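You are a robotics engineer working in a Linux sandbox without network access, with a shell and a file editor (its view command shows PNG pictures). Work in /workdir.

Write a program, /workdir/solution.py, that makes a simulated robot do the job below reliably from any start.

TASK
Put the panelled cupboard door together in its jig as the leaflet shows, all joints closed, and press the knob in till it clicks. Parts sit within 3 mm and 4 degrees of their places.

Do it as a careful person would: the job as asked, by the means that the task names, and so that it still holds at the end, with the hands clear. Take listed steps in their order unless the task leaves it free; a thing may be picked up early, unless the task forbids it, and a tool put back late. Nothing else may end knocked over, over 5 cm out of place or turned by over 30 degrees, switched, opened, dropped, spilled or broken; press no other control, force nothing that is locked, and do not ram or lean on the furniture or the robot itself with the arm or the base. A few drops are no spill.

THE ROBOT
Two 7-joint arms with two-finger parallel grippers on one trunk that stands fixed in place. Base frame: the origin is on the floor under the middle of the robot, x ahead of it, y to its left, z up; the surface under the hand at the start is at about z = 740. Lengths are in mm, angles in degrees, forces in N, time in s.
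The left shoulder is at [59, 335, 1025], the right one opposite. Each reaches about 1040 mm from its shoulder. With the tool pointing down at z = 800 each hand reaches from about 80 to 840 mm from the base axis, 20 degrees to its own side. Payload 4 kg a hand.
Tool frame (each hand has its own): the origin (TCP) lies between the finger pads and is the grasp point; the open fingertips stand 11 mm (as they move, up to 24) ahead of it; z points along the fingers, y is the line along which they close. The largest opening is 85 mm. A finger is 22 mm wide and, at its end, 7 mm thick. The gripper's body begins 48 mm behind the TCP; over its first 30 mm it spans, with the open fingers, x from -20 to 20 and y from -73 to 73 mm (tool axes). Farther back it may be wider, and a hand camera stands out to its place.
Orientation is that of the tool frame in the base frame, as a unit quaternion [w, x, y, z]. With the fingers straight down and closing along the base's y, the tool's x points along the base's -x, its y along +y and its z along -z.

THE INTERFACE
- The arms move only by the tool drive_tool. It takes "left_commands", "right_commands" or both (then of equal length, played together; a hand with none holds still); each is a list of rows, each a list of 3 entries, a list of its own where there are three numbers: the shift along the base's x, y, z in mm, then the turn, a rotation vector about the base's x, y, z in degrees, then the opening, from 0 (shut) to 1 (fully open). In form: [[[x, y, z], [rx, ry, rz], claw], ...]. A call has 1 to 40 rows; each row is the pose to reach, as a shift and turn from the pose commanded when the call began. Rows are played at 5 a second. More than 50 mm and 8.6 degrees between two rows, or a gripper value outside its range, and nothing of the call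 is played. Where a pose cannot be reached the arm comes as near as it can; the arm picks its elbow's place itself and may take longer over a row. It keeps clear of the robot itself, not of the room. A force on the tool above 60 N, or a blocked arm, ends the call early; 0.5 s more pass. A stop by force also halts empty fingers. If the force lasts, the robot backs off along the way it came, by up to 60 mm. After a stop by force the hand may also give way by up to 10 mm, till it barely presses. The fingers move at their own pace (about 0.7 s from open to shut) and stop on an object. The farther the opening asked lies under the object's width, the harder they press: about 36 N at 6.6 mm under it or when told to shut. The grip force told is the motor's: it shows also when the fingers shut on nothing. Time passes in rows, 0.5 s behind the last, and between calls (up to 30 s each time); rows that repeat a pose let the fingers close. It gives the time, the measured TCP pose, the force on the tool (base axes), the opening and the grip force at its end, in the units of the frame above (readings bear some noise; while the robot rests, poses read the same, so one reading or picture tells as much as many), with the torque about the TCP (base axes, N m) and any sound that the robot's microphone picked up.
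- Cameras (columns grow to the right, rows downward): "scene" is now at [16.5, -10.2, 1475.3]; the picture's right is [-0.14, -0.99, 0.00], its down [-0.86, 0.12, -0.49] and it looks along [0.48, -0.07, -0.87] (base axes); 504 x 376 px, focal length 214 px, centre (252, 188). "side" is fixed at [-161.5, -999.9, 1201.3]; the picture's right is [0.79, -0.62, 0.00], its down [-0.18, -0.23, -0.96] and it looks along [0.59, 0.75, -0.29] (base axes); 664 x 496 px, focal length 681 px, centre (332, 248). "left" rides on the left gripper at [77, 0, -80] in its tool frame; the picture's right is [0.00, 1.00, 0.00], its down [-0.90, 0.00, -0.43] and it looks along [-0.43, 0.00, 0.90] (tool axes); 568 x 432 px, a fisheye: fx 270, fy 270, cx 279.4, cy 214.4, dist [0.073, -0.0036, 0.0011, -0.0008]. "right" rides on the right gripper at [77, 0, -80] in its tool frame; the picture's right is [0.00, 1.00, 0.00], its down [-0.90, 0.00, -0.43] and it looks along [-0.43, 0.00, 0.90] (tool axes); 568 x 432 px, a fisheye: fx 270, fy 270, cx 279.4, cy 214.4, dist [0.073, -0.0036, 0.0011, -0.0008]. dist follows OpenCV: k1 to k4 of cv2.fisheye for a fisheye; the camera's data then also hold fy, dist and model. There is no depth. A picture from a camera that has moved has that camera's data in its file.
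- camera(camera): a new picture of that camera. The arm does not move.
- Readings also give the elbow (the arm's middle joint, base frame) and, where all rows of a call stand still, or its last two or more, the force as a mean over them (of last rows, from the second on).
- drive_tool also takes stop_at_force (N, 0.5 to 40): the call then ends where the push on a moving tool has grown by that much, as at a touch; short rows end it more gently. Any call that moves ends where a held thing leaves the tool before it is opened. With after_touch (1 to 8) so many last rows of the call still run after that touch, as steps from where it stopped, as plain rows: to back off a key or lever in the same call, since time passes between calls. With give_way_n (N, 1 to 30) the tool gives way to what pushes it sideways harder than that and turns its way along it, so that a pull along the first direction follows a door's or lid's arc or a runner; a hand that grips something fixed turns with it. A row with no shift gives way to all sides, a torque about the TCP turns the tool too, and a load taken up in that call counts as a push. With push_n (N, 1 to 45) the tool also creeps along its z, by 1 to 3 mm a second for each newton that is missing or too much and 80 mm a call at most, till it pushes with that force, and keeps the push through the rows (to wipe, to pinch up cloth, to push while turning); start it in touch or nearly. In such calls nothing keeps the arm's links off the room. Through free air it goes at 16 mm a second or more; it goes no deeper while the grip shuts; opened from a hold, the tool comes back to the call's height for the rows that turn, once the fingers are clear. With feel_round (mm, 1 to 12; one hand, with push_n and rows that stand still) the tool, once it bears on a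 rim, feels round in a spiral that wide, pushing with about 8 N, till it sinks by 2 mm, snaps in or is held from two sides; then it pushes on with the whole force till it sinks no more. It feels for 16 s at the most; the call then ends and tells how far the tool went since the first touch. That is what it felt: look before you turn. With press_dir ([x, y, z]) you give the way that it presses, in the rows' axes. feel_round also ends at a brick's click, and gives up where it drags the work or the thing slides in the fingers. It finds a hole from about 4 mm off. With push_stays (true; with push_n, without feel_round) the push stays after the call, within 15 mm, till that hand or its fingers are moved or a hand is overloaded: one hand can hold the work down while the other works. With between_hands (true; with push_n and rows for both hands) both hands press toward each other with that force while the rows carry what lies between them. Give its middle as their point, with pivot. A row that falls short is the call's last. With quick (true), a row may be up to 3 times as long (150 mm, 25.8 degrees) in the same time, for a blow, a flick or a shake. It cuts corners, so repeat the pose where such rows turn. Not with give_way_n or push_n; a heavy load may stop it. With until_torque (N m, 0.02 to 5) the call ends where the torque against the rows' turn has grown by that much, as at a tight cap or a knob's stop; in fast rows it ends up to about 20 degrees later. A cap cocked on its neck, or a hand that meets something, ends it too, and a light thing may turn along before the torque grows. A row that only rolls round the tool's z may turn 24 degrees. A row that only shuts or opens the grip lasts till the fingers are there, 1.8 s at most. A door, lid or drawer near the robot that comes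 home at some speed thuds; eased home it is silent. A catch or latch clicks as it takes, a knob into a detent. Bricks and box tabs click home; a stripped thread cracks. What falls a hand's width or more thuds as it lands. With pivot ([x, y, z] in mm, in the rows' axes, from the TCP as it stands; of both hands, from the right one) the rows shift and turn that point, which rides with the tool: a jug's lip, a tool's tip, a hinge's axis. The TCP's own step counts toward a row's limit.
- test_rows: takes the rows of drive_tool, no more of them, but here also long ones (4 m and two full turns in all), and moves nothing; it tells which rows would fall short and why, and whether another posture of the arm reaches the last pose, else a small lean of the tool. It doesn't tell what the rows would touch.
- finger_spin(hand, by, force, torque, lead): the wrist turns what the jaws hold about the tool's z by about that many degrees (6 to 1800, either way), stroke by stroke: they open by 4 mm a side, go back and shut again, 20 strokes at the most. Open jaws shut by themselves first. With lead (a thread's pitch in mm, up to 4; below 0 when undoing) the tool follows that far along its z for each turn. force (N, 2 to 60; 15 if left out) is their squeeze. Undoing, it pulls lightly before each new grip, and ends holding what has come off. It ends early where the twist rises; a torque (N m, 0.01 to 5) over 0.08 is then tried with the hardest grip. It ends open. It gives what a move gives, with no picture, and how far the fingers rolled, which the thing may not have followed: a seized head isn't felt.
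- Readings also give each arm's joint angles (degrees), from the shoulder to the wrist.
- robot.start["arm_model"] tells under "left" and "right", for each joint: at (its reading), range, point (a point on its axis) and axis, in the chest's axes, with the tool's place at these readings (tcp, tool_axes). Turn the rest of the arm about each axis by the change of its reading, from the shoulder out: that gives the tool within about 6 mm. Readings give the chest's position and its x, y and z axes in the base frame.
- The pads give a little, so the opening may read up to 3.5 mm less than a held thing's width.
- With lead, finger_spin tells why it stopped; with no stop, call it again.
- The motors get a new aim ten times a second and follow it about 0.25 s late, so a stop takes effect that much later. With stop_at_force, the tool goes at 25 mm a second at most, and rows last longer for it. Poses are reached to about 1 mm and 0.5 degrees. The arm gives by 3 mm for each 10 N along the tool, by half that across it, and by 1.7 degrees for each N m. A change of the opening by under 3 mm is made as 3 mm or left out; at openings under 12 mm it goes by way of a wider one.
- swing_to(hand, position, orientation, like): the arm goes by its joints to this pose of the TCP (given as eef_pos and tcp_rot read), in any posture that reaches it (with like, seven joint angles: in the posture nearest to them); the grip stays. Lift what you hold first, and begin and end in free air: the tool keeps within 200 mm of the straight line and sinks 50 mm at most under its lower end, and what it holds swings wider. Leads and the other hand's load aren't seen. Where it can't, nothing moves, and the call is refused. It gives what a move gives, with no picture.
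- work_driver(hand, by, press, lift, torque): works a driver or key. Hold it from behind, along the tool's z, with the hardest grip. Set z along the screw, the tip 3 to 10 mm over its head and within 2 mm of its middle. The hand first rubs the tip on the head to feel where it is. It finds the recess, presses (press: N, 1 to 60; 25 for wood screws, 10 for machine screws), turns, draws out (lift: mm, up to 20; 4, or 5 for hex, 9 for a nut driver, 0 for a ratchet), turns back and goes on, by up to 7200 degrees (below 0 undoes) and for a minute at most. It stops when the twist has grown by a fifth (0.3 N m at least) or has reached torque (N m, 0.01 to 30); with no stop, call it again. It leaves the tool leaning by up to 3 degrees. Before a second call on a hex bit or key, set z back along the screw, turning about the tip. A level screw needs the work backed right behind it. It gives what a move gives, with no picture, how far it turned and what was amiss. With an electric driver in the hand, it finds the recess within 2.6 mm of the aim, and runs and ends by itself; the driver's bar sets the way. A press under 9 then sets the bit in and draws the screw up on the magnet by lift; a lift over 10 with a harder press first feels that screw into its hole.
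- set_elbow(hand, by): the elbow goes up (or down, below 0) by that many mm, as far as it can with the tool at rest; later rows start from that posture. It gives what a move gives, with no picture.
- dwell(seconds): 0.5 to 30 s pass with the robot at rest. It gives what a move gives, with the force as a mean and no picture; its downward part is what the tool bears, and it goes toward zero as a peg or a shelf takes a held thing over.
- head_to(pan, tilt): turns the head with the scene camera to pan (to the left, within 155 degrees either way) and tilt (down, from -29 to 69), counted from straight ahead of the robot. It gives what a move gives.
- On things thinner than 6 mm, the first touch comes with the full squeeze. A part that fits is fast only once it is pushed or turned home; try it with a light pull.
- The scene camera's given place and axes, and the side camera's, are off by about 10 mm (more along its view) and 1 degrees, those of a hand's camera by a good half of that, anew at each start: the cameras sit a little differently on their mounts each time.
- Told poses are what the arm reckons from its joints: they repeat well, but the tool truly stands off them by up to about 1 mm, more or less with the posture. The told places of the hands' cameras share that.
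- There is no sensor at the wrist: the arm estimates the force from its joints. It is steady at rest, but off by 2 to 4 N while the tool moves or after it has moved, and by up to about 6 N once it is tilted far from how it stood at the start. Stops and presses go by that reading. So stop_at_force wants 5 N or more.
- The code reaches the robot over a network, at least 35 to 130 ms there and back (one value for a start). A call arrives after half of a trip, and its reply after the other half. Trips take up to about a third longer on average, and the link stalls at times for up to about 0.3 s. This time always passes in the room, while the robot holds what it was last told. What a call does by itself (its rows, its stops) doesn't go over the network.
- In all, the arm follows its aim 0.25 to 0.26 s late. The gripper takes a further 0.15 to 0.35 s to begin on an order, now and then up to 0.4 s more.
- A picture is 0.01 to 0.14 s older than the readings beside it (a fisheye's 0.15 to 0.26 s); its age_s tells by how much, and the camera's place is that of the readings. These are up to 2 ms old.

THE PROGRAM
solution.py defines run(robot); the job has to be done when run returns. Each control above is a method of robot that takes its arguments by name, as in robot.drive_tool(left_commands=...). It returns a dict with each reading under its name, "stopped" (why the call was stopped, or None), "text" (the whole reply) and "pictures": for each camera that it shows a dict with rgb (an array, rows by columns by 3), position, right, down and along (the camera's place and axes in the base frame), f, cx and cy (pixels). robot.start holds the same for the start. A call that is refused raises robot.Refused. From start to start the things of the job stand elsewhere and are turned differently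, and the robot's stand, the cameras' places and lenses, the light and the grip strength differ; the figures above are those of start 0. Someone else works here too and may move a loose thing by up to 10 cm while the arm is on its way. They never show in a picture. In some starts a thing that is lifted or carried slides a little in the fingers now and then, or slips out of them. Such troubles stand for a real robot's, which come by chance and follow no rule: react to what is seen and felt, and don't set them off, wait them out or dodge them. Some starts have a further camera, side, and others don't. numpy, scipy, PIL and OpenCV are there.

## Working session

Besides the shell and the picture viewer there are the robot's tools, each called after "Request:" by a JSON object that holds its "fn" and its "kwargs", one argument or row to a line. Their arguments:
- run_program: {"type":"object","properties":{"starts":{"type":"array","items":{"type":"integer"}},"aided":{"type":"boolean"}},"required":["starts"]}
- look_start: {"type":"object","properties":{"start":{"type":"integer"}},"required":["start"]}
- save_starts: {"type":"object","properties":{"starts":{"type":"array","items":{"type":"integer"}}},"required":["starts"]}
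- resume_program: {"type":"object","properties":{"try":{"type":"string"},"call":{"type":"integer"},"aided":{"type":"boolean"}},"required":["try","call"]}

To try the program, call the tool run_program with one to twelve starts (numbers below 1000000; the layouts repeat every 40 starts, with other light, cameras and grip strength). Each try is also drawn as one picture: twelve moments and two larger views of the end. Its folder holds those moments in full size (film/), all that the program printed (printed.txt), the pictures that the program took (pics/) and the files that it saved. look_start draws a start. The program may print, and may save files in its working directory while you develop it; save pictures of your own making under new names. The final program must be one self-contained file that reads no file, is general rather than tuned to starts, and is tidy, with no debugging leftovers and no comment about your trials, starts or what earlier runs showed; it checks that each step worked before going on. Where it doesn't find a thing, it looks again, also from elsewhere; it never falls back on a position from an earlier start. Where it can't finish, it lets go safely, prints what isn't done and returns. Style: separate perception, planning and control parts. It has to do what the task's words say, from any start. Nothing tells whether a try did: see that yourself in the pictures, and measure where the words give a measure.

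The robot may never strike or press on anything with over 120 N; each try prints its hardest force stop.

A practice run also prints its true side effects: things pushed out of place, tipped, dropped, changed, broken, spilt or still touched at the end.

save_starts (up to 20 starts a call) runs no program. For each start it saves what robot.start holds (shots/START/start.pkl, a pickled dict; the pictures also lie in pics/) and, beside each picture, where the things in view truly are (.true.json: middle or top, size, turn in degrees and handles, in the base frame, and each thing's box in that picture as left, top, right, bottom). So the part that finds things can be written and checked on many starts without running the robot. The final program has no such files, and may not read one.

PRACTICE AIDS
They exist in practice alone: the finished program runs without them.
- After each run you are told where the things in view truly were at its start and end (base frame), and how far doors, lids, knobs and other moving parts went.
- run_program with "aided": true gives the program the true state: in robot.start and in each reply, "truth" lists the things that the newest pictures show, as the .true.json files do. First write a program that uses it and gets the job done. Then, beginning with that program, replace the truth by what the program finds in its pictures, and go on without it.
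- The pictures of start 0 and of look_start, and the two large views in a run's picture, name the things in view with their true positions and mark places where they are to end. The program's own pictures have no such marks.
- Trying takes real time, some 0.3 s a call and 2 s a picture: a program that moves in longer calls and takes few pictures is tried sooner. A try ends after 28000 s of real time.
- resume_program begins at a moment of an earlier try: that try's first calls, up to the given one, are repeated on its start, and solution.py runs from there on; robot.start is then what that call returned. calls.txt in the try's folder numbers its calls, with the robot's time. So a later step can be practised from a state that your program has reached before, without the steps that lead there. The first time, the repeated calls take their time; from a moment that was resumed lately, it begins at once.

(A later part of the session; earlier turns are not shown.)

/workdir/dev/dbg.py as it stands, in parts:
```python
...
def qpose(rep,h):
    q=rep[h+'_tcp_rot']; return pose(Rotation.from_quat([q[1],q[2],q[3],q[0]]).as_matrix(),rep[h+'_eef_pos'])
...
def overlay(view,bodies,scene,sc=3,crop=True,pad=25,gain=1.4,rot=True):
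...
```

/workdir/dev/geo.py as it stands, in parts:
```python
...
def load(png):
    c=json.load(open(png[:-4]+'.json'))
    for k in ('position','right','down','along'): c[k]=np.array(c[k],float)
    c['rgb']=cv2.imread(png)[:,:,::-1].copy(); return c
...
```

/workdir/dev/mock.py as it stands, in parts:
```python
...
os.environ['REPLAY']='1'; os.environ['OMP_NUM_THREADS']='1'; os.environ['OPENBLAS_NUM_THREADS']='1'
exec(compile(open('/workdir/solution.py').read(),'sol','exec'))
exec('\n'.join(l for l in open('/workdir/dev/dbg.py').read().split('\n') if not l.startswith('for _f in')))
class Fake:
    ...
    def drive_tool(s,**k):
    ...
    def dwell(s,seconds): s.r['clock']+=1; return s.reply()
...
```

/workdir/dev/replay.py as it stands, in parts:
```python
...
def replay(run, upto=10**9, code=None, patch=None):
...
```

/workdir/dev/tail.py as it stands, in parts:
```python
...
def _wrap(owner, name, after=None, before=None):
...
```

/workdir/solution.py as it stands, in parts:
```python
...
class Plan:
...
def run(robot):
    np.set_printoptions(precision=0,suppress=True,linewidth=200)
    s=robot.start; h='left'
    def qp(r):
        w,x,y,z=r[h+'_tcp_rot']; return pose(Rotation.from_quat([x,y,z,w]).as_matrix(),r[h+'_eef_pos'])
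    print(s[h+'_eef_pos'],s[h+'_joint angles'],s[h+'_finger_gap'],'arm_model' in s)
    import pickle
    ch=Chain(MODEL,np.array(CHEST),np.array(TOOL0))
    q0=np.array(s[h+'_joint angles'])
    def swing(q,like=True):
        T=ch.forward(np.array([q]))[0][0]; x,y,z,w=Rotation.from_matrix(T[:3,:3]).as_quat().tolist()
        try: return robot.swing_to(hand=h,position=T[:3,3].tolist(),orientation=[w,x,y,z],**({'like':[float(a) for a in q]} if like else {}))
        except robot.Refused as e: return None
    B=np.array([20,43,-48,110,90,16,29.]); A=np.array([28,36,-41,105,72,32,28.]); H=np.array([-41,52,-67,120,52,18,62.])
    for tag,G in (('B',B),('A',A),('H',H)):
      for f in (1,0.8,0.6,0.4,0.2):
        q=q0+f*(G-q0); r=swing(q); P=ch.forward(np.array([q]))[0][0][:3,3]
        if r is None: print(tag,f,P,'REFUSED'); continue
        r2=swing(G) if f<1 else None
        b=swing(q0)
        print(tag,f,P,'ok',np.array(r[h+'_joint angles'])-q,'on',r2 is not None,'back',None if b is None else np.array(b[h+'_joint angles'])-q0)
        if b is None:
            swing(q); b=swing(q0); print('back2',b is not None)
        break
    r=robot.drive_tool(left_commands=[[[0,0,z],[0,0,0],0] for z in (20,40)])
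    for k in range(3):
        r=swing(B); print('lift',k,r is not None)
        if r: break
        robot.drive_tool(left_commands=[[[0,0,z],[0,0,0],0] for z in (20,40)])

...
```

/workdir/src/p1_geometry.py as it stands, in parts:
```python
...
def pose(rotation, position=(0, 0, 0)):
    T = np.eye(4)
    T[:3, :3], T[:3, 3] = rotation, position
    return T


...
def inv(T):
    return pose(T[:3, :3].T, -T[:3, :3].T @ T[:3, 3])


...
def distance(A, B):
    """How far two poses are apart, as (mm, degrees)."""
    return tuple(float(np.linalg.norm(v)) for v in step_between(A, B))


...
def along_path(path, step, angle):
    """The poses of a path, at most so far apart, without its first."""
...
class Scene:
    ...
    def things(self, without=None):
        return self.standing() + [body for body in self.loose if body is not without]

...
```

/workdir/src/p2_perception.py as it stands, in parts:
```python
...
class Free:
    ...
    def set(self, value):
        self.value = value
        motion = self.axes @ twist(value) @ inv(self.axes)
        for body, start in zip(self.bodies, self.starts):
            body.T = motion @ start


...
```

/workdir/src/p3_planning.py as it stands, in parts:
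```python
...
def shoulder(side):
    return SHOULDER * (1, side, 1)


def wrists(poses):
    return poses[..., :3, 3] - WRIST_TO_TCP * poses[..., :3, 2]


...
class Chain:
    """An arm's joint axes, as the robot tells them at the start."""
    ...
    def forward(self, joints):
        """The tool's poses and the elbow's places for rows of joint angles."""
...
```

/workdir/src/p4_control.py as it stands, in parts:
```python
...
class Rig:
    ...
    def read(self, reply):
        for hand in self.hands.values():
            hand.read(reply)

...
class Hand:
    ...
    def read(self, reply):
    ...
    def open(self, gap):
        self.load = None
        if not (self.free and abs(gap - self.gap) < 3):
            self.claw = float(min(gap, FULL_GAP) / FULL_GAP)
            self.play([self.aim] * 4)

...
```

```bash
cd /workdir && python - <<'E'
s=open('solution.py').read()
a=s.index("    for tag,G in (('B',B)"); b=s.index("\nMODEL=")
s=s[:a]+'''    def tr(tag,q,like=True):
        t=robot.dwell(seconds=0.5)['clock']; r=swing(q,like)
        print(tag,'REFUSED' if r is None else ('ok %.1f'%(r['clock']-t),np.array(r[h+'_joint angles'])))
        if r is not None:
            if swing(q0) is None:
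                print(' back refused'); swing((q+q0)/2); print(swing(q0) is not None)
    up=q0.copy(); q0=q0+[0,-10,0,0,0,0,0]; print(swing(q0) is not None); B=B+[0,-10,0,0,0,0,0]
    d=B-q0
    tr('B',B); tr('B nolike',B,False)
    for m in ([0,0,0,0,0,1,0],[0,0,0,0,0,1,1],[0,0,0,0,1,1,1],[1,1,1,1,0,0,0],[1,1,1,1,0,1,0],[1,1,1,1,1,0,1],[1,0,0,0,0,1,0],[0,0,1,0,0,1,0],[1,0,0,0,0,1,1],[0,0,1,0,0,1,1]):
        tr(str(m),q0+d*m)
    print(swing(up) is not None)
    robot.drive_tool(left_commands=[[[0,0,-z],[0,0,0],0] for z in (15,32)])
    robot.drive_tool(left_commands=[[[0,0,0],[0,0,0],0.6]]*4)
    robot.drive_tool(left_commands=[[[0,0,z],[0,0,0],0.6] for z in (25,50)])
    swing(q0); tr('B empty',B)
    robot.drive_tool(left_commands=[[[0,0,0],[0,0,0],0.0]]*5)
    tr('B shut',B)
'''+s[b:]
open('solution.py','w').write(s)
E
```

```text
(no output)
```

Request:
{"fn": "resume_program", "kwargs": {
  "try": "012_start12",
  "call": 255
}}

```text
start 12: the program ran to its end; ended at 492 s after 44 calls; force stops 0; side effects: none; picture: runs/015_start12/film.png
truly, at the start (base frame, mm): plain oak stile middle [523.0, 378.0, 750.0], turned -9.0 degrees; drilled oak stile middle [538.0, 239.0, 750.0], turned -24.0 degrees; oak end rail middle [377.0, -32.0, 750.0], turned 146.0 degrees; oak end rail middle [433.0, -301.0, 750.0], turned -91.0 degrees; oak double grooved rail middle [425.0, -188.0, 750.0], turned -104.0 degrees; raised ash panel middle [563.0, -265.0, 808.0], turned -90.0 degrees; raised ash panel middle [633.0, -265.0, 808.0], turned -90.0 degrees; turned walnut knob middle [713.0, -10.0, 751.0], turned 114.0 degrees; yellow duster middle [523.0, -447.0, 765.0], its own corners [[400.0, -504.0, 761.0], [352.0, -438.0, 761.0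], [648.0, -387.0, 774.0], [695.0, -459.0, 761.0]], 37% lying open; polished walnut board middle [523.0, -447.0, 750.0], turned -90.0 degrees; leaflet middle [887.0, 40.0, 953.0], turned -90.0 degrees
truly, at the end (base frame, mm): plain oak stile middle [568.0, 9.0, 770.0], turned 90.0 degrees; drilled oak stile middle [538.0, 239.0, 750.0], turned -24.0 degrees; oak end rail middle [427.0, -56.0, 750.0], turned 180.0 degrees; oak end rail middle [433.0, -301.0, 750.0], turned -91.0 degrees; oak double grooved rail middle [650.0, -44.0, 750.0], turned -168.0 degrees; raised ash panel middle [563.0, -265.0, 808.0], turned -90.0 degrees; raised ash panel middle [633.0, -265.0, 808.0], turned -90.0 degrees; turned walnut knob middle [713.0, -10.0, 751.0], turned 114.0 degrees; yellow duster middle [523.0, -447.0, 765.0], its own corners [[400.0, -504.0, 761.0], [352.0, -438.0, 761.0], [648.0, -387.0, 774.0], [695.0, -459.0, 761.0]], 37% lying open; polished walnut board middle [523.0, -447.0, 750.0], turned -90.0 degrees; leaflet middle [887.0, 40.0, 953.0], turned -90.0 degrees
[428.0, -17.0, 800.9] [-1.1, 50.1, -29.2, 116.9, 98.0, -21.0, -26.8] 36.0 True
True
B REFUSED
B nolike ('ok 2.7', array([ 41.,  25., -16., 111., 128.,  -1., -17.]))
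[0, 0, 0, 0, 0, 1, 0] ('ok 2.7', array([ -0.,  40., -29., 118.,  96.,  14., -24.]))
[0, 0, 0, 0, 0, 1, 1] REFUSED
[0, 0, 0, 0, 1, 1, 1] REFUSED
[1, 1, 1, 1, 0, 0, 0] ('ok 2.4', array([ 21.,  33., -47., 110.,  96., -22., -26.]))
[1, 1, 1, 1, 0, 1, 0] ('ok 3.4', array([ 20.,  33., -48., 110.,  99.,  16., -28.]))
[1, 1, 1, 1, 1, 0, 1] ('ok 3.9', array([ 20.,  33., -48., 110.,  89., -21.,  30.]))
[1, 0, 0, 0, 0, 1, 0] ('ok 2.7', array([ 20.,  40., -30., 117.,  99.,  17., -28.]))
[0, 0, 1, 0, 0, 1, 0] ('ok 2.8', array([ -1.,  40., -48., 117.,  99.,  16., -28.]))
[1, 0, 0, 0, 0, 1, 1] REFUSED
[0, 0, 1, 0, 0, 1, 1] REFUSED
True
B empty ('ok 3.6', array([ 21.,  32., -47., 110.,  90.,  15.,  29.]))
B shut ('ok 3.5', array([ 21.,  32., -47., 110.,  90.,  15.,  29.]))
```

```bash
cd /workdir && cat > /tmp/sw3.py <<'E'
import pickle,glob,numpy as np
exec(open('dev/dbg.py').read())
np.set_printoptions(precision=0,suppress=True,linewidth=220)
rows=pickle.load(open('/tmp/sw.pkl','rb'))
s,t=pickle.load(open('runs/012_start12/tape.pkl','rb'))
chest=pose(np.transpose(s['chest axes']),s['chest position'])
ch={h:Chain(s['arm_model'][h],chest,qpose(s,h)) for h in ('left','right')}
D=[(r[0]+str(r[1]),r[2],r[3],r[5],r[6]) for r in rows if r[4] and abs(r[6][5])>5]
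q0=np.array([-1.1, 40.1, -29.2, 116.9, 98.0, -21.0, -26.8]); d=np.array([20,33,-48,110,90,16,29.])-q0
for m,ok in (([0,0,0,0,0,1,0],1),([0,0,0,0,0,1,1],0),([0,0,0,0,1,1,1],0),([1,1,1,1,0,0,0],1),([1,1,1,1,0,1,0],1),([1,1,1,1,1,0,1],1),([1,0,0,0,0,1,0],1),([0,0,1,0,0,1,0],1),([1,0,0,0,0,1,1],0),([0,0,1,0,0,1,1],0)):
    D.append(('probe','left',bool(ok),q0,q0+d*m))
def ang(a,b): return np.degrees(np.arccos(np.clip((a*b).sum(-1),-1,1)))
out=[]
for tag,h,ok,a,b in D:
    T,E=ch[h].forward(np.linspace(a,b,41))
    g=T[:,2,:3]
    # turning about vertical, and level-ness features
    inc=Rotation.from_matrix(T[1:,:3,:3]@T[:-1,:3,:3].transpose(0,2,1)).as_rotvec(degrees=True)
    F=dict(path=np.linalg.norm(inc,axis=1).sum()/ (distance(T[0],T[-1])[1]+1e-3)*100, gpath=ang(g[1:],g[:-1]).sum()-ang(g[0],g[-1]), yaw=abs(inc[:,2].sum()))
    for k,n in enumerate('xyz'):
        e=np.degrees(np.arcsin(g[:,k])); F['over'+n]=10*max(e.max()-max(e[0],e[-1]),0); F['under'+n]=10*max(min(e[0],e[-1])-e.min(),0)
        F['end'+n]=e[-1]; F['st'+n]=e[0]; F['d'+n]=e[-1]-e[0]
    out.append((tag,ok,a,b,F))
for k in out[0][4]:
    a=np.array([r[4][k] for r in out if r[1]]); b=np.array([r[4][k] for r in out if not r[1]])
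    print(k,'ok',np.percentile(a,[0,10,50,90,100]),'ref',np.percentile(b,[0,10,50,90,100]))
for r in out:
    if r[0]=='probe': print(r[1],r[3],{k:round(v) for k,v in r[4].items() if k[:2] in('en','st')})
E
python /tmp/sw3.py
```

```text
path ok [100. 100. 101. 110. 209.] ref [100. 100. 106. 122. 125.]
gpath ok [ 0.  0.  1. 12. 87.] ref [ 1.  2.  7. 12. 36.]
yaw ok [  0.   6.  27. 103. 215.] ref [  1.   7.  34.  81. 127.]
overx ok [  0.   0.   0.  28. 491.] ref [  0.   0.   0.   0. 114.]
underx ok [  0.   0.   0.  26. 146.] ref [ 0.  0.  0. 15. 89.]
endx ok [-75. -60. -17.  22.  51.] ref [-60. -52. -30.   0.  66.]
stx ok [-73. -29.   7.  45.  45.] ref [-16. -16.  25.  45.  45.]
dx ok [-103.  -56.  -20.   13.   61.] ref [-90. -73. -46. -20.  82.]
overy ok [  0.   0.   0.  25. 147.] ref [  0.   0.   0.  99. 436.]
undery ok [  0.   0.   0.  20. 314.] ref [  0.   0.   5.  54. 296.]
endy ok [-61. -27.  -0.  31.  44.] ref [-44. -37. -24.   0.  74.]
sty ok [-61. -27.  -0.  34.  60.] ref [-61. -46. -10.  26.  31.]
dy ok [-92. -45.  -1.  42.  91.] ref [-44. -37. -14.  46.  74.]
overz ok [0. 0. 0. 0. 7.] ref [  0.   0.   0.  71. 102.]
underz ok [  0.   0.   0.  33. 133.] ref [ 0.  0.  0.  1. 85.]
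endz ok [-90. -76. -51. -30.   4.] ref [-68. -57. -45. -29.  -8.]
stz ok [-90. -75. -53. -28.   4.] ref [-60. -52. -45. -39.   4.]
dz ok [-54. -40.   5.  34.  56.] ref [-49. -18.  -6.  25.  32.]
True [ -1.  40. -29. 117.  98.  16. -27.] {'endx': 13, 'stx': 44, 'endy': -24, 'sty': -10, 'endz': -62, 'stz': -45}
False [ -1.  40. -29. 117.  98.  16.  29.] {'endx': -13, 'stx': 44, 'endy': -24, 'sty': -10, 'endz': -62, 'stz': -45}
False [ -1.  40. -29. 117.  90.  16.  29.] {'endx': -8, 'stx': 44, 'endy': -24, 'sty': -10, 'endz': -64, 'stz': -45}
True [ 20.  33. -48. 110.  98. -21. -27.] {'endx': 51, 'stx': 44, 'endy': -24, 'sty': -10, 'endz': -29, 'stz': -45}
True [ 20.  33. -48. 110.  98.  16. -27.] {'endx': 26, 'stx': 44, 'endy': -36, 'sty': -10, 'endz': -44, 'stz': -45}
True [ 20.  33. -48. 110.  90. -21.  29.] {'endx': 12, 'stx': 44, 'endy': -61, 'sty': -10, 'endz': -26, 'stz': -45}
True [ 20.  40. -29. 117.  98.  16. -27.] {'endx': 13, 'stx': 44, 'endy': -24, 'sty': -10, 'endz': -62, 'stz': -45}
True [ -1.  40. -48. 117.  98.  16. -27.] {'endx': 25, 'stx': 44, 'endy': -24, 'sty': -10, 'endz': -55, 'stz': -45}
False [ 20.  40. -29. 117.  98.  16.  29.] {'endx': -13, 'stx': 44, 'endy': -24, 'sty': -10, 'endz': -62, 'stz': -45}
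False [ -1.  40. -48. 117.  98.  16.  29.] {'endx': -6, 'stx': 44, 'endy': -35, 'sty': -10, 'endz': -54, 'stz': -45}
```

```bash
cd /workdir && cat > /tmp/sw4.py <<'E'
exec(open('/tmp/sw3.py').read().split("def ang")[0])
def jac(c,q):
    Q=np.tile(q,(8,1)); Q[1:]+=np.eye(7)*0.01
    T=c.forward(Q)[0]
    J=np.array([np.r_[(t[:3,3]-T[0,:3,3])/1000,Rotation.from_matrix(t[:3,:3]@T[0,:3,:3].T).as_rotvec()] for t in T[1:]]).T/np.radians(0.01)
    return T[0],J
def ik(c,q,G,like,it,lam,pull,w=0.3):
    q=q.copy()
    for _ in range(it):
        T,J=jac(c,q); e=np.r_[(G[:3,3]-T[:3,3])/1000,Rotation.from_matrix(G[:3,:3]@T[:3,:3].T).as_rotvec()]
        W=np.r_[1,1,1,w,w,w]; J=J*W[:,None]; e=e*W
        P=J.T@np.linalg.inv(J@J.T+lam**2*np.eye(6))
        d=P@e+(np.eye(7)-P@J)@np.radians(like-q)*pull
        d*=min(1,0.2/np.abs(d).max()); q+=np.degrees(d)
    return q
res={}
for tag,h,ok,a,b in D:
    c=ch[h]; A,G=c.forward(np.array([a,b]))[0]
    q1=ik(c,a,G,b,40,0.02,0.3)
    q=a.copy(); Ts=along_path([A,G],15,3); jump=0
    for k,T in enumerate(Ts):
        qn=ik(c,q,T,a+(b-a)*(k+1)/len(Ts),2,0.01,0.3); jump=max(jump,np.abs(qn-q).max()); q=qn
    r1,r2=np.abs(q1-b).max()<40,np.abs(q-b).max()<40
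    res.setdefault((ok,bool(r1),bool(r2)),[]).append(tag)
for k in sorted(res): print(k,len(res[k]),res[k][:8])
E
python /tmp/sw4.py
```

```text
(False, False, False) 21 ['011_start3/188', '011_start3/189', '011_start3/190', '011_start3/191', '012_start0/162', '012_start0/163', '012_start12125', '012_start12126']
(False, True, False) 5 ['011_start3/184', '011_start3/186', '012_start0/164', '012_start12215', '012_start12217']
(False, True, True) 15 ['011_start3/185', '011_start3/187', '012_start0/166', '012_start12208', '012_start12210', '012_start12214', '012_start12272', '012_start13191']
(True, False, False) 2 ['011_start2/132', '012_start0/167']
(True, True, True) 96 ['010_start0/111', '010_start0/133', '010_start0/202', '010_start0/203', '010_start0/270', '010_start0/271', '010_start0/272', '010_start0/347']
```

```bash
cd /workdir && cat > /tmp/sw5.py <<'E'
exec(open('/tmp/sw4.py').read().split("res={}")[0])
R=[]
for tag,h,ok,a,b in D:
    c=ch[h]; A,G=c.forward(np.array([a,b]))[0]
    q=a.copy(); Ts=along_path([A,G],15,3); jump=0; dev=0; m6=99
    for k,T in enumerate(Ts):
        l=a+(b-a)*(k+1)/len(Ts); qn=ik(c,q,T,l,2,0.01,0.3); jump=max(jump,np.abs(qn-q).max()); q=qn; dev=max(dev,np.abs(q-l).max()); m6=min(m6,abs(q[5]))
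    q2=a.copy()
    for k,T in enumerate(Ts): q2=ik(c,q2,T,q2,2,0.01,0.0)
    if np.abs(q-b).max()<40: R.append((ok,tag,a,b,jump,dev,m6,np.abs(q2-b).max(),q2))
for r in R:
    if not r[0] or r[7]>35: print(int(r[0]),r[1],r[2],r[3],'jump %.0f dev %.0f m6 %.0f free %.0f'%r[4:8],r[8])
E
python /tmp/sw5.py
```

```text
1 011_start3/127 [ -4.  26. -44. 125.  44. -23.  89.] [  2.  23. -22. 103.  14.  42. -12.] jump 8 dev 50 m6 0 free 89 [ 63.  33.  67. 105. -44.  54.  40.]
0 011_start3/185 [ 19.  54. -30. 102. 114. -19. -51.] [ 44.  42. -19.  94.  94.  16.  11.] jump 8 dev 33 m6 1 free 61 [ 62.  41.  10.  95. 144.  -0. -49.]
0 011_start3/187 [ 19.  54. -30. 102. 114. -19. -51.] [ 26.  46. -31. 101.   8. -37. -82.] jump 3 dev 9 m6 20 free 13 [ 20.  50. -42. 101.   2. -36. -69.]
1 011_start3/192 [ 19.  54. -30. 102. 114. -19. -51.] [ 34.  44.  -7. 114.  75. -30. -29.] jump 12 dev 10 m6 17 free 57 [  0.  66. -64. 113. 111.  17. -44.]
0 012_start0/166 [ 18.  42. -15.  98.  20. -51. -64.] [  20.   38.  -33.  106.  -87.  -47. -116.] jump 3 dev 22 m6 47 free 22 [   8.   46.  -55.  105.  -80.  -62. -114.]
1 012_start0/209 [  7.  64. -26.  65. -26.  26.  73.] [ 14.  40. -32.  91.  65.  24.  67.] jump 3 dev 3 m6 24 free 46 [ 33.  36.  -2.  92.  19.  13. 103.]
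0 012_start12208 [ 35.  40. -16.  84. 129. -18.   7.] [51. 36. -7. 84. 98. 17. 46.] jump 10 dev 29 m6 0 free 52 [ 72.  38.  28.  85. 136.   0.  -6.]
0 012_start12210 [ 35.  40. -16.  84. 129. -18.   7.] [ 34.  40. -20.  89.  36. -29. -39.] jump 2 dev 8 m6 19 free 12 [ 27.  43. -32.  89.  31. -26. -27.]
0 012_start12214 [ 35.  40. -16.  84. 129. -18.   7.] [ 33.  50. -43.  82. 113.  43.  43.] jump 19 dev 43 m6 1 free 77 [ 75.  45.  34.  84. 124.   3.  -7.]
0 012_start12272 [ -2.  50. -30. 117.  98. -20. -26.] [ 20.  43. -48. 110.  90.  16.  29.] jump 9 dev 16 m6 1 free 31 [ 38.  34. -19. 110. 114.  -3.  -2.]
0 012_start13191 [ -17.   38.  -37.  124.  108.   26. -109.] [ 21.  48. -27. 101. 119.  52.  47.] jump 4 dev 19 m6 26 free 10 [ 27.  46. -17. 101. 118.  46.  43.]
0 012_start13193 [ -1.  40. -28. 118. 109.  30. -56.] [ 34.  45.  -7. 101. 117.  41.  39.] jump 3 dev 10 m6 30 free 3 [ 32.  45. -10. 101. 117.  43.  40.]
0 012_start13194 [ -1.  40. -28. 118. 109.  30. -56.] [ 11.  54. -45. 101. 122.  64.  55.] jump 3 dev 10 m6 30 free 35 [ 31.  44. -11. 101. 117.  43.  41.]
0 012_start13196 [  8.  37. -24. 105.  29. -20. -84.] [  21.   48.  -27.  101.  -61.  -52. -133.] jump 3 dev 16 m6 22 free 8 [  17.   50.  -35.  100.  -60.  -57. -130.]
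1 012_start13197 [  8.  37. -24. 105.  29. -20. -84.] [-33.  26. -44. 101.  22.  29.  28.] jump 5 dev 23 m6 0 free 45 [-47.  47. -83. 100.  67.  50.  -6.]
1 012_start13356 [-15.  79. -21.  10. -16.  97.  98.] [-73.  16. -64.  96.  15.  77. 141.] jump 10 dev 18 m6 77 free 41 [-43.   9. -24.  97.   4.  75. 154.]
0 probe [ -1.  40. -29. 117.  98. -21. -27.] [ -1.  40. -29. 117.  98.  16.  29.] jump 11 dev 31 m6 0 free 49 [ 16.  36.  -5. 118. 142.   2. -20.]
0 probe [ -1.  40. -29. 117.  98. -21. -27.] [ -1.  40. -29. 117.  90.  16.  29.] jump 9 dev 35 m6 2 free 55 [ 18.  36.  -2. 118. 139.  -1. -26.]
1 probe [ -1.  40. -29. 117.  98. -21. -27.] [ 20.  33. -48. 110.  98.  16. -27.] jump 5 dev 33 m6 1 free 38 [ 43.  25. -14. 111.  60.  -2.   3.]
0 probe [ -1.  40. -29. 117.  98. -21. -27.] [ 20.  40. -29. 117.  98.  16.  29.] jump 9 dev 25 m6 0 free 44 [ 37.  36.  -5. 118. 137.   2. -15.]
0 probe [ -1.  40. -29. 117.  98. -21. -27.] [ -1.  40. -48. 117.  98.  16.  29.] jump 8 dev 22 m6 0 free 33 [ 13.  33. -26. 117. 126.   2.  -4.]
```

```bash
cd /workdir && cat > /tmp/sw6.py <<'E'
exec(open('/tmp/sw3.py').read().split("def ang")[0])
seen=set()
for want in (False,True):
  for tag,h,ok,a,b in D:
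    if ok!=want: continue
    T,E=ch[h].forward(np.linspace(a,b,5)); e=np.degrees(np.arcsin(T[:,2,:3]))
    if (not ok and (tuple(a.round()) not in seen or np.sign(a[5])==np.sign(b[5]))) or (ok and e[0,0]>10 and e[-1,0]<0):
        print(int(ok),tag,h[0],e[0],e[2],e[-1],T[0,:3,3],T[2,:3,3],T[-1,:3,3],T[0,:3,2]*10,T[-1,:3,2]*10)
    if not ok: seen.add(tuple(a.round()))
E
python /tmp/sw6.py
```

```text
0 011_start3/184 l [ 45.   0. -45.] [ 14. -36. -51.] [-27. -27. -50.] [ 385. -172.  801.] [ 455. -176.  843.] [ 490. -135.  908.] [-1. -7. -7.] [ 5. -4. -8.]
0 011_start3/187 l [ 45.   0. -45.] [ 35.  45. -25.] [ -9.  74. -13.] [ 385. -172.  801.] [ 428. -263.  927.] [ 540. -264. 1023.] [-1. -7. -7.] [ 5. -8. -2.]
0 012_start0/162 r [ 25.  26. -52.] [-18.  37. -48.] [-45.  -0. -45.] [537. -21. 858.] [630.  41. 881.] [597. -38. 918.] [-1.  6. -8.] [ 7.  0. -7.]
0 012_start0/166 r [ 30. -60.   4.] [-34. -53. -11.] [-45.  -0. -45.] [ 707.  108. 1131.] [ 729.   12. 1064.] [597. -37. 918.] [7. 7. 1.] [ 7.  0. -7.]
0 012_start12125 r [-14. -45. -42.] [-38. -29. -39.] [-52.  -3. -38.] [ 447.   99. 1007.] [407. 134. 971.] [332. 119. 916.] [ 4.  6. -7.] [-2.  8. -6.]
0 012_start12207 l [-16. -46. -39.] [-38. -34. -34.] [-45.  -0. -45.] [ 490. -273.  984.] [ 574. -259.  985.] [ 549. -124.  917.] [ 2. -8. -6.] [ 7. -0. -7.]
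0 012_start12210 l [-16. -46. -39.] [ 44. -36. -23.] [66. 22. -8.] [ 490. -273.  984.] [ 466. -319. 1046.] [ 523. -323. 1116.] [ 2. -8. -6.] [ 4. -9. -1.]
0 012_start12271 l [ 45.  -0. -45.] [ 20. -27. -55.] [ -7. -32. -57.] [428. -17. 800.] [462. -84. 838.] [ 423. -135.  913.] [ 0. -7. -7.] [ 4. -4. -8.]
0 012_start13191 r [ 30.   0. -60.] [ -3.  43. -46.] [-60.   0. -30.] [ 555. -267.  827.] [ 648. -174.  858.] [697. -38. 912.] [ 5.  0. -9.] [ 9. -0. -5.]
0 012_start13193 r [ 14.  31. -55.] [-24.  36. -44.] [-60.  -0. -30.] [ 596. -218.  827.] [ 660. -144.  855.] [699. -36. 909.] [ 6. -0. -8.] [ 9. -0. -5.]
0 012_start13194 r [ 14.  31. -55.] [-25.  37. -43.] [-60.   0. -30.] [ 596. -218.  827.] [ 660. -128.  863.] [695. -39. 915.] [ 6. -0. -8.] [ 9. -0. -5.]
0 012_start13196 r [ 10. -61. -27.] [-43. -40. -19.] [-60.   0. -30.] [649.  50. 993.] [ 704.   52. 1002.] [697. -37. 912.] [ 6.  6. -5.] [ 9. -0. -5.]
0 probe l [ 44. -10. -45.] [ 16. -28. -57.] [-13. -24. -62.] [461. -16. 867.] [514.  57. 825.] [557. 145. 810.] [ 1. -7. -7.] [ 4. -2. -9.]
1 010_start0/202 r [ 45.  -1. -45.] [ 21.  -2. -69.] [ -5.   2. -85.] [ 469. -156.  799.] [ 478. -130.  815.] [526. -63. 881.] [-4.  6. -7.] [  1.  -0. -10.]
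1 010_start0/271 l [ 18.  33. -51.] [-12.  42. -45.] [-38.  32. -36.] [471. 134. 844.] [536. 207. 854.] [603. 220. 884.] [-4.  5. -8.] [ 4.  7. -6.]
1 010_start0/399 r [ 30.  -1. -60.] [  3. -28. -62.] [-29. -18. -55.] [ 469. -352.  851.] [ 505. -312.  839.] [ 519. -207.  850.] [-5. -2. -9.] [ 5. -3. -8.]
1 011_start0/160 r [ 45.  -0. -45.] [ 21.  -2. -69.] [ -4.   2. -85.] [ 468. -156.  801.] [ 476. -130.  816.] [525. -63. 881.] [-4.  6. -7.] [  1.  -0. -10.]
1 011_start0/202 l [ 18.  33. -51.] [-12.  42. -45.] [-37.  32. -36.] [470. 135. 846.] [534. 206. 857.] [600. 220. 885.] [-4.  5. -8.] [ 4.  7. -6.]
1 011_start0/246 r [ 30.  -0. -60.] [  7. -36. -53.] [-30. -37. -38.] [ 469. -351.  852.] [ 509. -332.  863.] [ 547. -207.  910.] [-5. -2. -9.] [ 7. -4. -6.]
1 011_start2/194 r [ 14.  35. -52.] [-25.  39. -41.] [-60.   0. -30.] [ 516. -312.  834.] [ 572. -212.  868.] [597. -87. 913.] [ 5. -3. -8.] [ 9.  0. -5.]
1 011_start2/230 r [ 15.   0. -75.] [ 13.  21. -66.] [ -5.  37. -53.] [ 433. -144.  802.] [ 462. -107.  819.] [492. -45. 855.] [  3.   0. -10.] [ 6. -0. -8.]
1 011_start3/128 r [ 14.   0. -76.] [ -1. -14. -76.] [-20.  -0. -70.] [ 523. -173.  938.] [ 547. -106.  900.] [564. -39. 861.] [  2.   1. -10.] [-0.  3. -9.]
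1 011_start3/240 r [ 45.  -0. -45.] [ 26.   5. -63.] [ -5.   6. -82.] [ 379. -197.  801.] [ 390. -143.  814.] [461. -77. 883.] [-0.  7. -7.] [  1.   1. -10.]
1 011_start3/283 r [ 30.   0. -60.] [ 15. -29. -56.] [-14. -42. -44.] [ 418. -336.  820.] [ 402. -249.  831.] [ 392. -121.  872.] [-5.  0. -9.] [ 4. -6. -7.]
1 011_start5/201 r [ 45.   0. -45.] [ 13. -13. -71.] [-18.  -4. -72.] [506. -46. 826.] [ 515. -122.  836.] [ 571. -175.  906.] [-5.  4. -7.] [  1.  -3. -10.]
1 011_start5/282 r [ 15.  -0. -75.] [ -6. -29. -60.] [-40. -29. -36.] [ 481. -332.  802.] [ 483. -287.  827.] [497. -93. 912.] [ -2.   0. -10.] [ 8. -1. -6.]
1 012_start0/209 r [ 45.   0. -45.] [ 16.  27. -58.] [-22.  31. -50.] [744.  65. 826.] [673.  43. 855.] [644.  39. 937.] [ 3.  6. -7.] [ 6.  3. -8.]
1 012_start12169 r [ 30.   0. -60.] [ 10. -16. -71.] [-16. -20. -64.] [ 424. -188.  827.] [ 449. -174.  839.] [ 498. -100.  890.] [-5.  1. -9.] [ 3. -3. -9.]
1 012_start12206 l [ 45.   0. -45.] [ 19. -32. -51.] [-16. -46. -39.] [379. -28. 800.] [ 455. -143.  853.] [ 490. -274.  984.] [-4. -6. -7.] [ 2. -8. -6.]
1 012_start13198 r [ 28.  16. -57.] [  2.  17. -73.] [ -0.  -0. -90.] [ 631. -287.  995.] [ 527. -404. 1016.] [ 391. -466. 1053.] [ 5.  2. -8.] [  0.  -0. -10.]
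1 012_start13276 r [ 30.   0. -60.] [ 22.  30. -51.] [ -9.  44. -44.] [ 547. -210.  802.] [ 606. -134.  851.] [626. -41. 908.] [ 5.  0. -9.] [ 7. -0. -7.]
1 012_start13356 r [ 36.   1. -54.] [ 25.  15. -60.] [ -0.  -0. -90.] [ 774. -317.  871.] [ 625. -453. 1039.] [ 391. -466. 1053.] [ 0.  6. -8.] [  0.  -0. -10.]
1 012_start40183 r [ 21.  14. -64.] [  4.   5. -84.] [-14.   1. -76.] [468.  -4. 924.] [489. -60. 876.] [531. -91. 867.] [-2.  4. -9.] [  2.  -1. -10.]
1 012_start40225 l [ 16.  21. -64.] [ -9.  35. -54.] [-34.  30. -41.] [467.  94. 855.] [528. 175. 859.] [589. 200. 884.] [-2.  4. -9.] [ 5.  6. -7.]
1 012_start40266 r [ 30.   0. -60.] [-12. -41. -47.] [-73. -10. -14.] [ 468. -351.  852.] [ 586. -445.  911.] [ 705. -398. 1072.] [-5. -2. -9.] [ 7. -7. -2.]
```

```bash
cd /workdir && cat > /tmp/b.py <<'E'
import pickle, numpy as np
exec(open('/workdir/dev/dbg.py').read())
np.set_printoptions(precision=1,suppress=True,linewidth=200)
s,t=pickle.load(open('runs/012_start13/tape.pkl','rb'))
h='right'
for i in range(338,356):
    n,k,r=t[i]
    if isinstance(r,dict) and 'clock' in r:
        T=qpose(r,h); print(i+1,n,r['clock'],T[:3,3],np.array(r[h+'_joint angles']),'reach %.1f'%np.linalg.norm(wrists(T)-shoulder(-1)),np.array(r[h+'_contact_force']),np.array(k.get(h+'_commands',[[[0]]])[-1][0]),(r['stopped'] or '')[:40])
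    else: print(i+1,n,r['text'][:100] if n=='test_rows' else '')
E
python /tmp/b.py
```

```text
339 swing_to 521.3 [ 768.2 -218.9 1027.8] [-10.2  61.9 -23.8  21.3 -16.   91.3   5.9] reach 721.5 [-0.5 -0.5  0.6] [0] 
340 swing_to 526.7 [ 771.  -316.4  927. ] [-16.1  73.1 -24.4  13.6 -12.8  96.6  98.4] reach 728.4 [-0.8 -0.5 -1.1] [0] 
341 test_rows every row is in reach
342 dwell 527.8 [ 771.  -316.4  926.9] [-16.   73.1 -24.4  13.5 -12.8  96.6  98.4] reach 728.4 [-0.8 -0.5 -1.3] [0] 
343 camera 
344 drive_tool 529.0 [ 772.2 -317.2  896.1] [-16.8  74.  -24.4  17.4 -12.7  92.7 100.3] reach 724.7 [ 0.6 -0.6  0.2] [  1.4  -0.3 -30. ] 
345 drive_tool 532.1 [ 775.1 -317.2  845.9] [-16.8  76.3 -21.   21.  -15.5  87.7 103.7] reach 720.8 [ 0.3  0.1 -0.4] [  3.5   0.  -49.9] 
346 drive_tool 534.3 [ 776.9 -317.3  846.8] [-16.7  76.5 -21.   20.4 -15.5  87.8 103.5] reach 722.0 [ 3.8  0.3 -0.3] [0. 0. 0.] 
347 drive_tool 535.8 [ 776.6 -317.5  848.4] [-16.7  76.6 -21.   19.9 -15.5  88.3 102.7] reach 722.8 [ 6.4  0.3 -2.3] [-3.5 -0.  49.9] stopped in row 2 (right hand): the arm w
348 test_rows every row is in reach
349 drive_tool 537.5 [ 777.3 -317.6  849.9] [-15.8  78.6 -20.8  14.7 -15.5  92.  101.2] reach 727.9 [ 6.1  0.5 -2.1] [ 0.  0. 50.] stopped in row 2 (right hand): the arm w
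350 test_rows every row is in reach
351 drive_tool 538.5 [ 777.5 -317.8  849.9] [-15.8  78.8 -20.8  14.1 -15.5  92.4 101.1] reach 728.1 [ 6.6  0.  -2. ] [0] 
352 swing_to 543.0 [ 777.5 -317.9  850.1] [-15.8  78.9 -20.9  14.  -15.6  92.5 101.1] reach 727.9 [ 6.4  0.1 -1.9] [0] 
353 swing_to 546.9 [ 777.5 -317.9  850.3] [-15.8  78.9 -20.9  14.  -15.6  92.5 101.2] reach 728.0 [ 6.3  0.1 -1.7] [0] 
354 test_rows every row is in reach
355 drive_tool 547.9 [ 773.6 -316.8  870.7] [-15.1  78.9 -20.8   9.8 -15.7  96.9  98.5] reach 731.0 [ 1.3  0.5 -2. ] [ 0.  0. 25.] 
356 swing_to 553.3 [ 399.7 -479.9 1050.5] [-70.   18.1 -60.9  94.   16.1  77.7 141.7] reach 499.5 [ 1.7  0.4 -1. ] [0] 
```

```bash
cd /workdir && cat dev/maps.py | head -30; cat /tmp/c.py | head -30; python dev/maps.py "[1,5,7,11,18,22,37,27,6,8,9,10,14,28,2,23]"
```

```text
exec(open('/workdir/dev/dbg.py').read())
import sys
def draw(sc,label='',s=0.55,extra=()):
    H,W=int(680*s),int(1150*s); im=np.full((H,W,3),235,np.uint8)
    def px(p): return np.column_stack([(520-p[:,1])*s,(980-p[:,0])*s]).astype(np.int32)
    for b in sc.clutter+sc.things()+list(extra):
        col={'clutter':(230,200,60),'shelf':(190,190,190),'jig':(120,120,120),'rack':(200,170,120),'knob':(200,0,0),'hand':(0,0,255)}.get(b.kind,(170,110,50))
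        for lo,hi in b.shape.boxes:
            c=apply(b.T,list(itertools.product(*zip(lo,hi)))); h=cv2.convexHull(px(c))
            cv2.fillPoly(im,[h],col); cv2.polylines(im,[h],True,(0,0,0),1)
    cv2.putText(im,label,(5,H-8),0,0.7,(0,0,200),2); return im
if __name__=='__main__':
    sheet('/tmp/o.png',[draw(truth_scene(n),str(n)) for n in eval(sys.argv[1])],W=1950)
exec(open('/workdir/dev/mock.py').read().split("if __name__")[0])
import io,contextlib
for n in eval(sys.argv[1]):
    with contextlib.redirect_stdout(io.StringIO()): J=dry(n)
    sc=J.scene; st=[s for s in STAGES if J.open_slots(s)]
    if not st: print(n,'ok'); continue
    slot=J.open_slots(st[0])[0]
    for p in sc.loose:
        if p.kind==slot.kind:
            o=picks(p,Boxes(sc.obstacles(p)))
            others=[b for b in sc.obstacles(p) if b is not sc.bench]
            sp=free_spots(p,sc.jig,Boxes(others))
            print(n,slot.name,p.position.round(),p.T[:3,0].round(2),'jig',sc.jig.position[:2],'picks',len(o),[round(x.cost,1) for x in o[:3]],'spots',len(sp),'lay',[round(best_laying(p,o[:30],s,Boxes(sc.obstacles(p)))[0],1) for w,s in sp[:6]])
```

View /tmp/o.png

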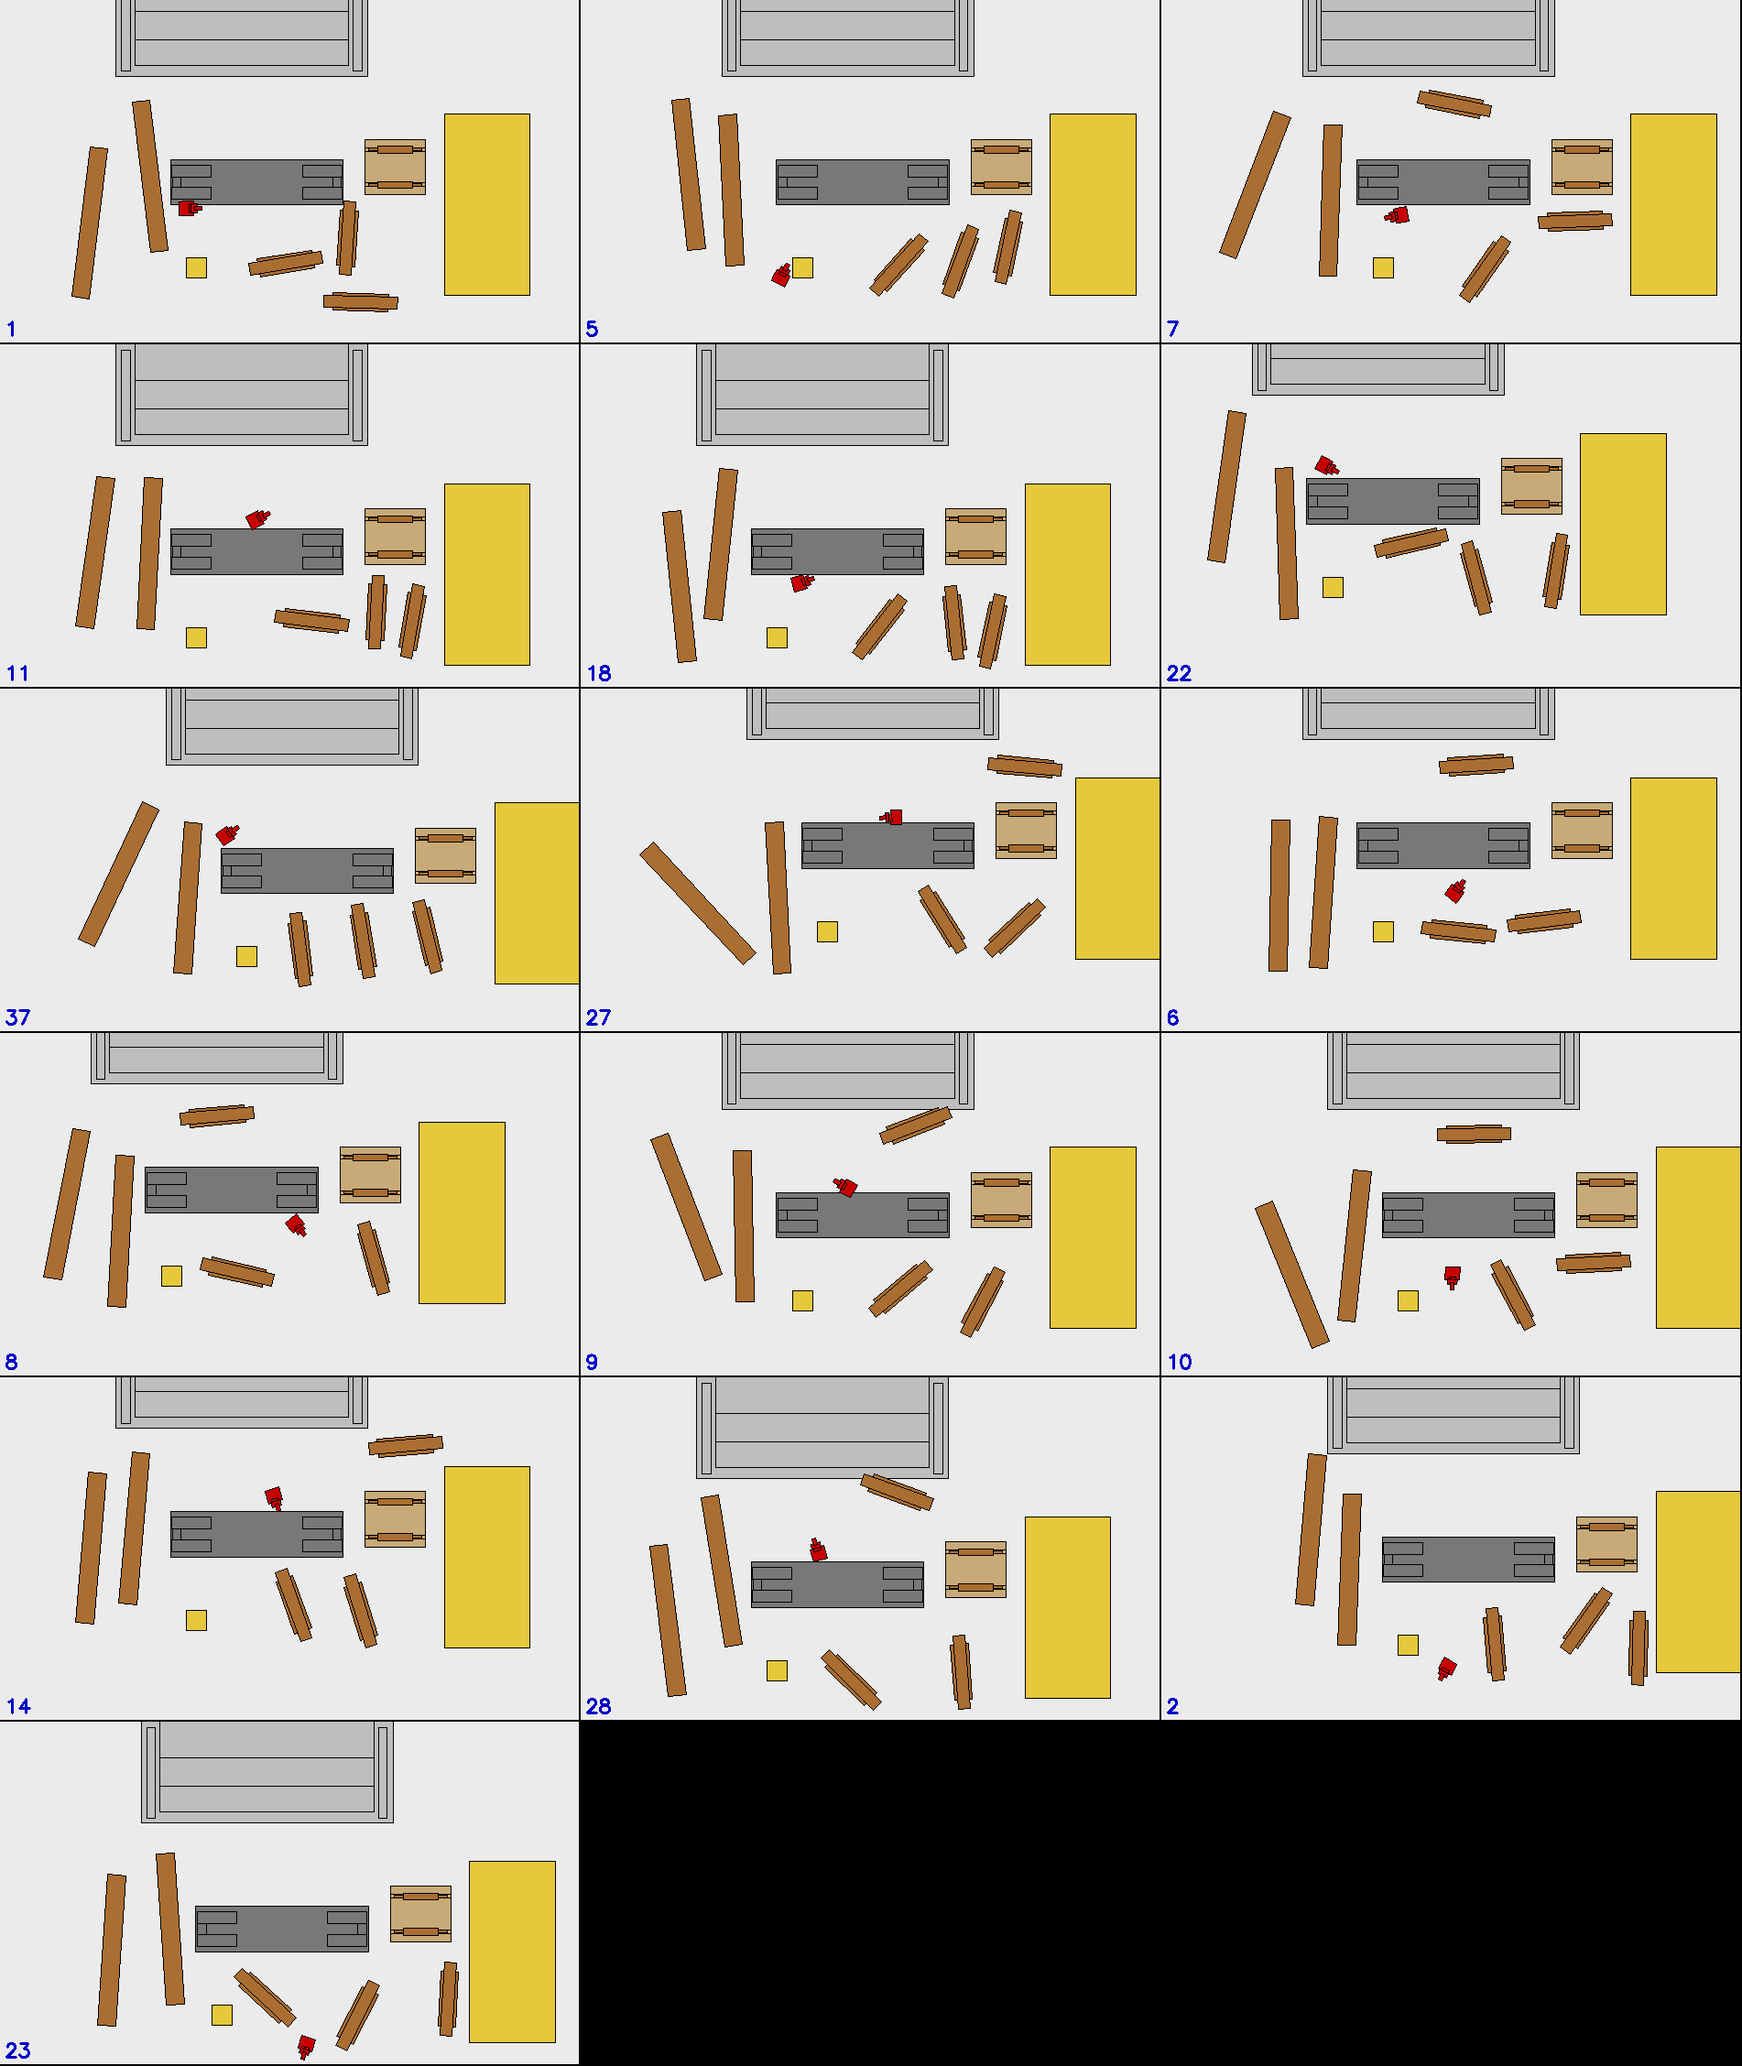

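```bash
cd /workdir && cat > /tmp/a.py <<'E'
import sys; sys.path.insert(0,'dev')
from replay import replay
import pickle, numpy as np, cv2
G=replay('012_start40',397,patch="""
IM=[]
def _a(r,s,me,h,v,*a,**k):
    if h.load.kind=='panel': IM.append((_N[0],[overlay(x,[h.load]+[b for b in me.scene.door.values() if 'rail' in b.kind],me.scene.things(),sc=2,pad=10) for x in v]))
_wrap(Scout,'measure_load',after=_a)
""")
print([n for n,_ in G['IM']])
G['sheet']('/tmp/o.png',[i for n,ims in G['IM'] if n in (378,389) for i in ims],W=1700)
E
python /tmp/a.py
```

```text
Looking again, since the left panel does not sit in its place.
[319, 323, 327, 335, 339, 374, 378, 385, 389]
```

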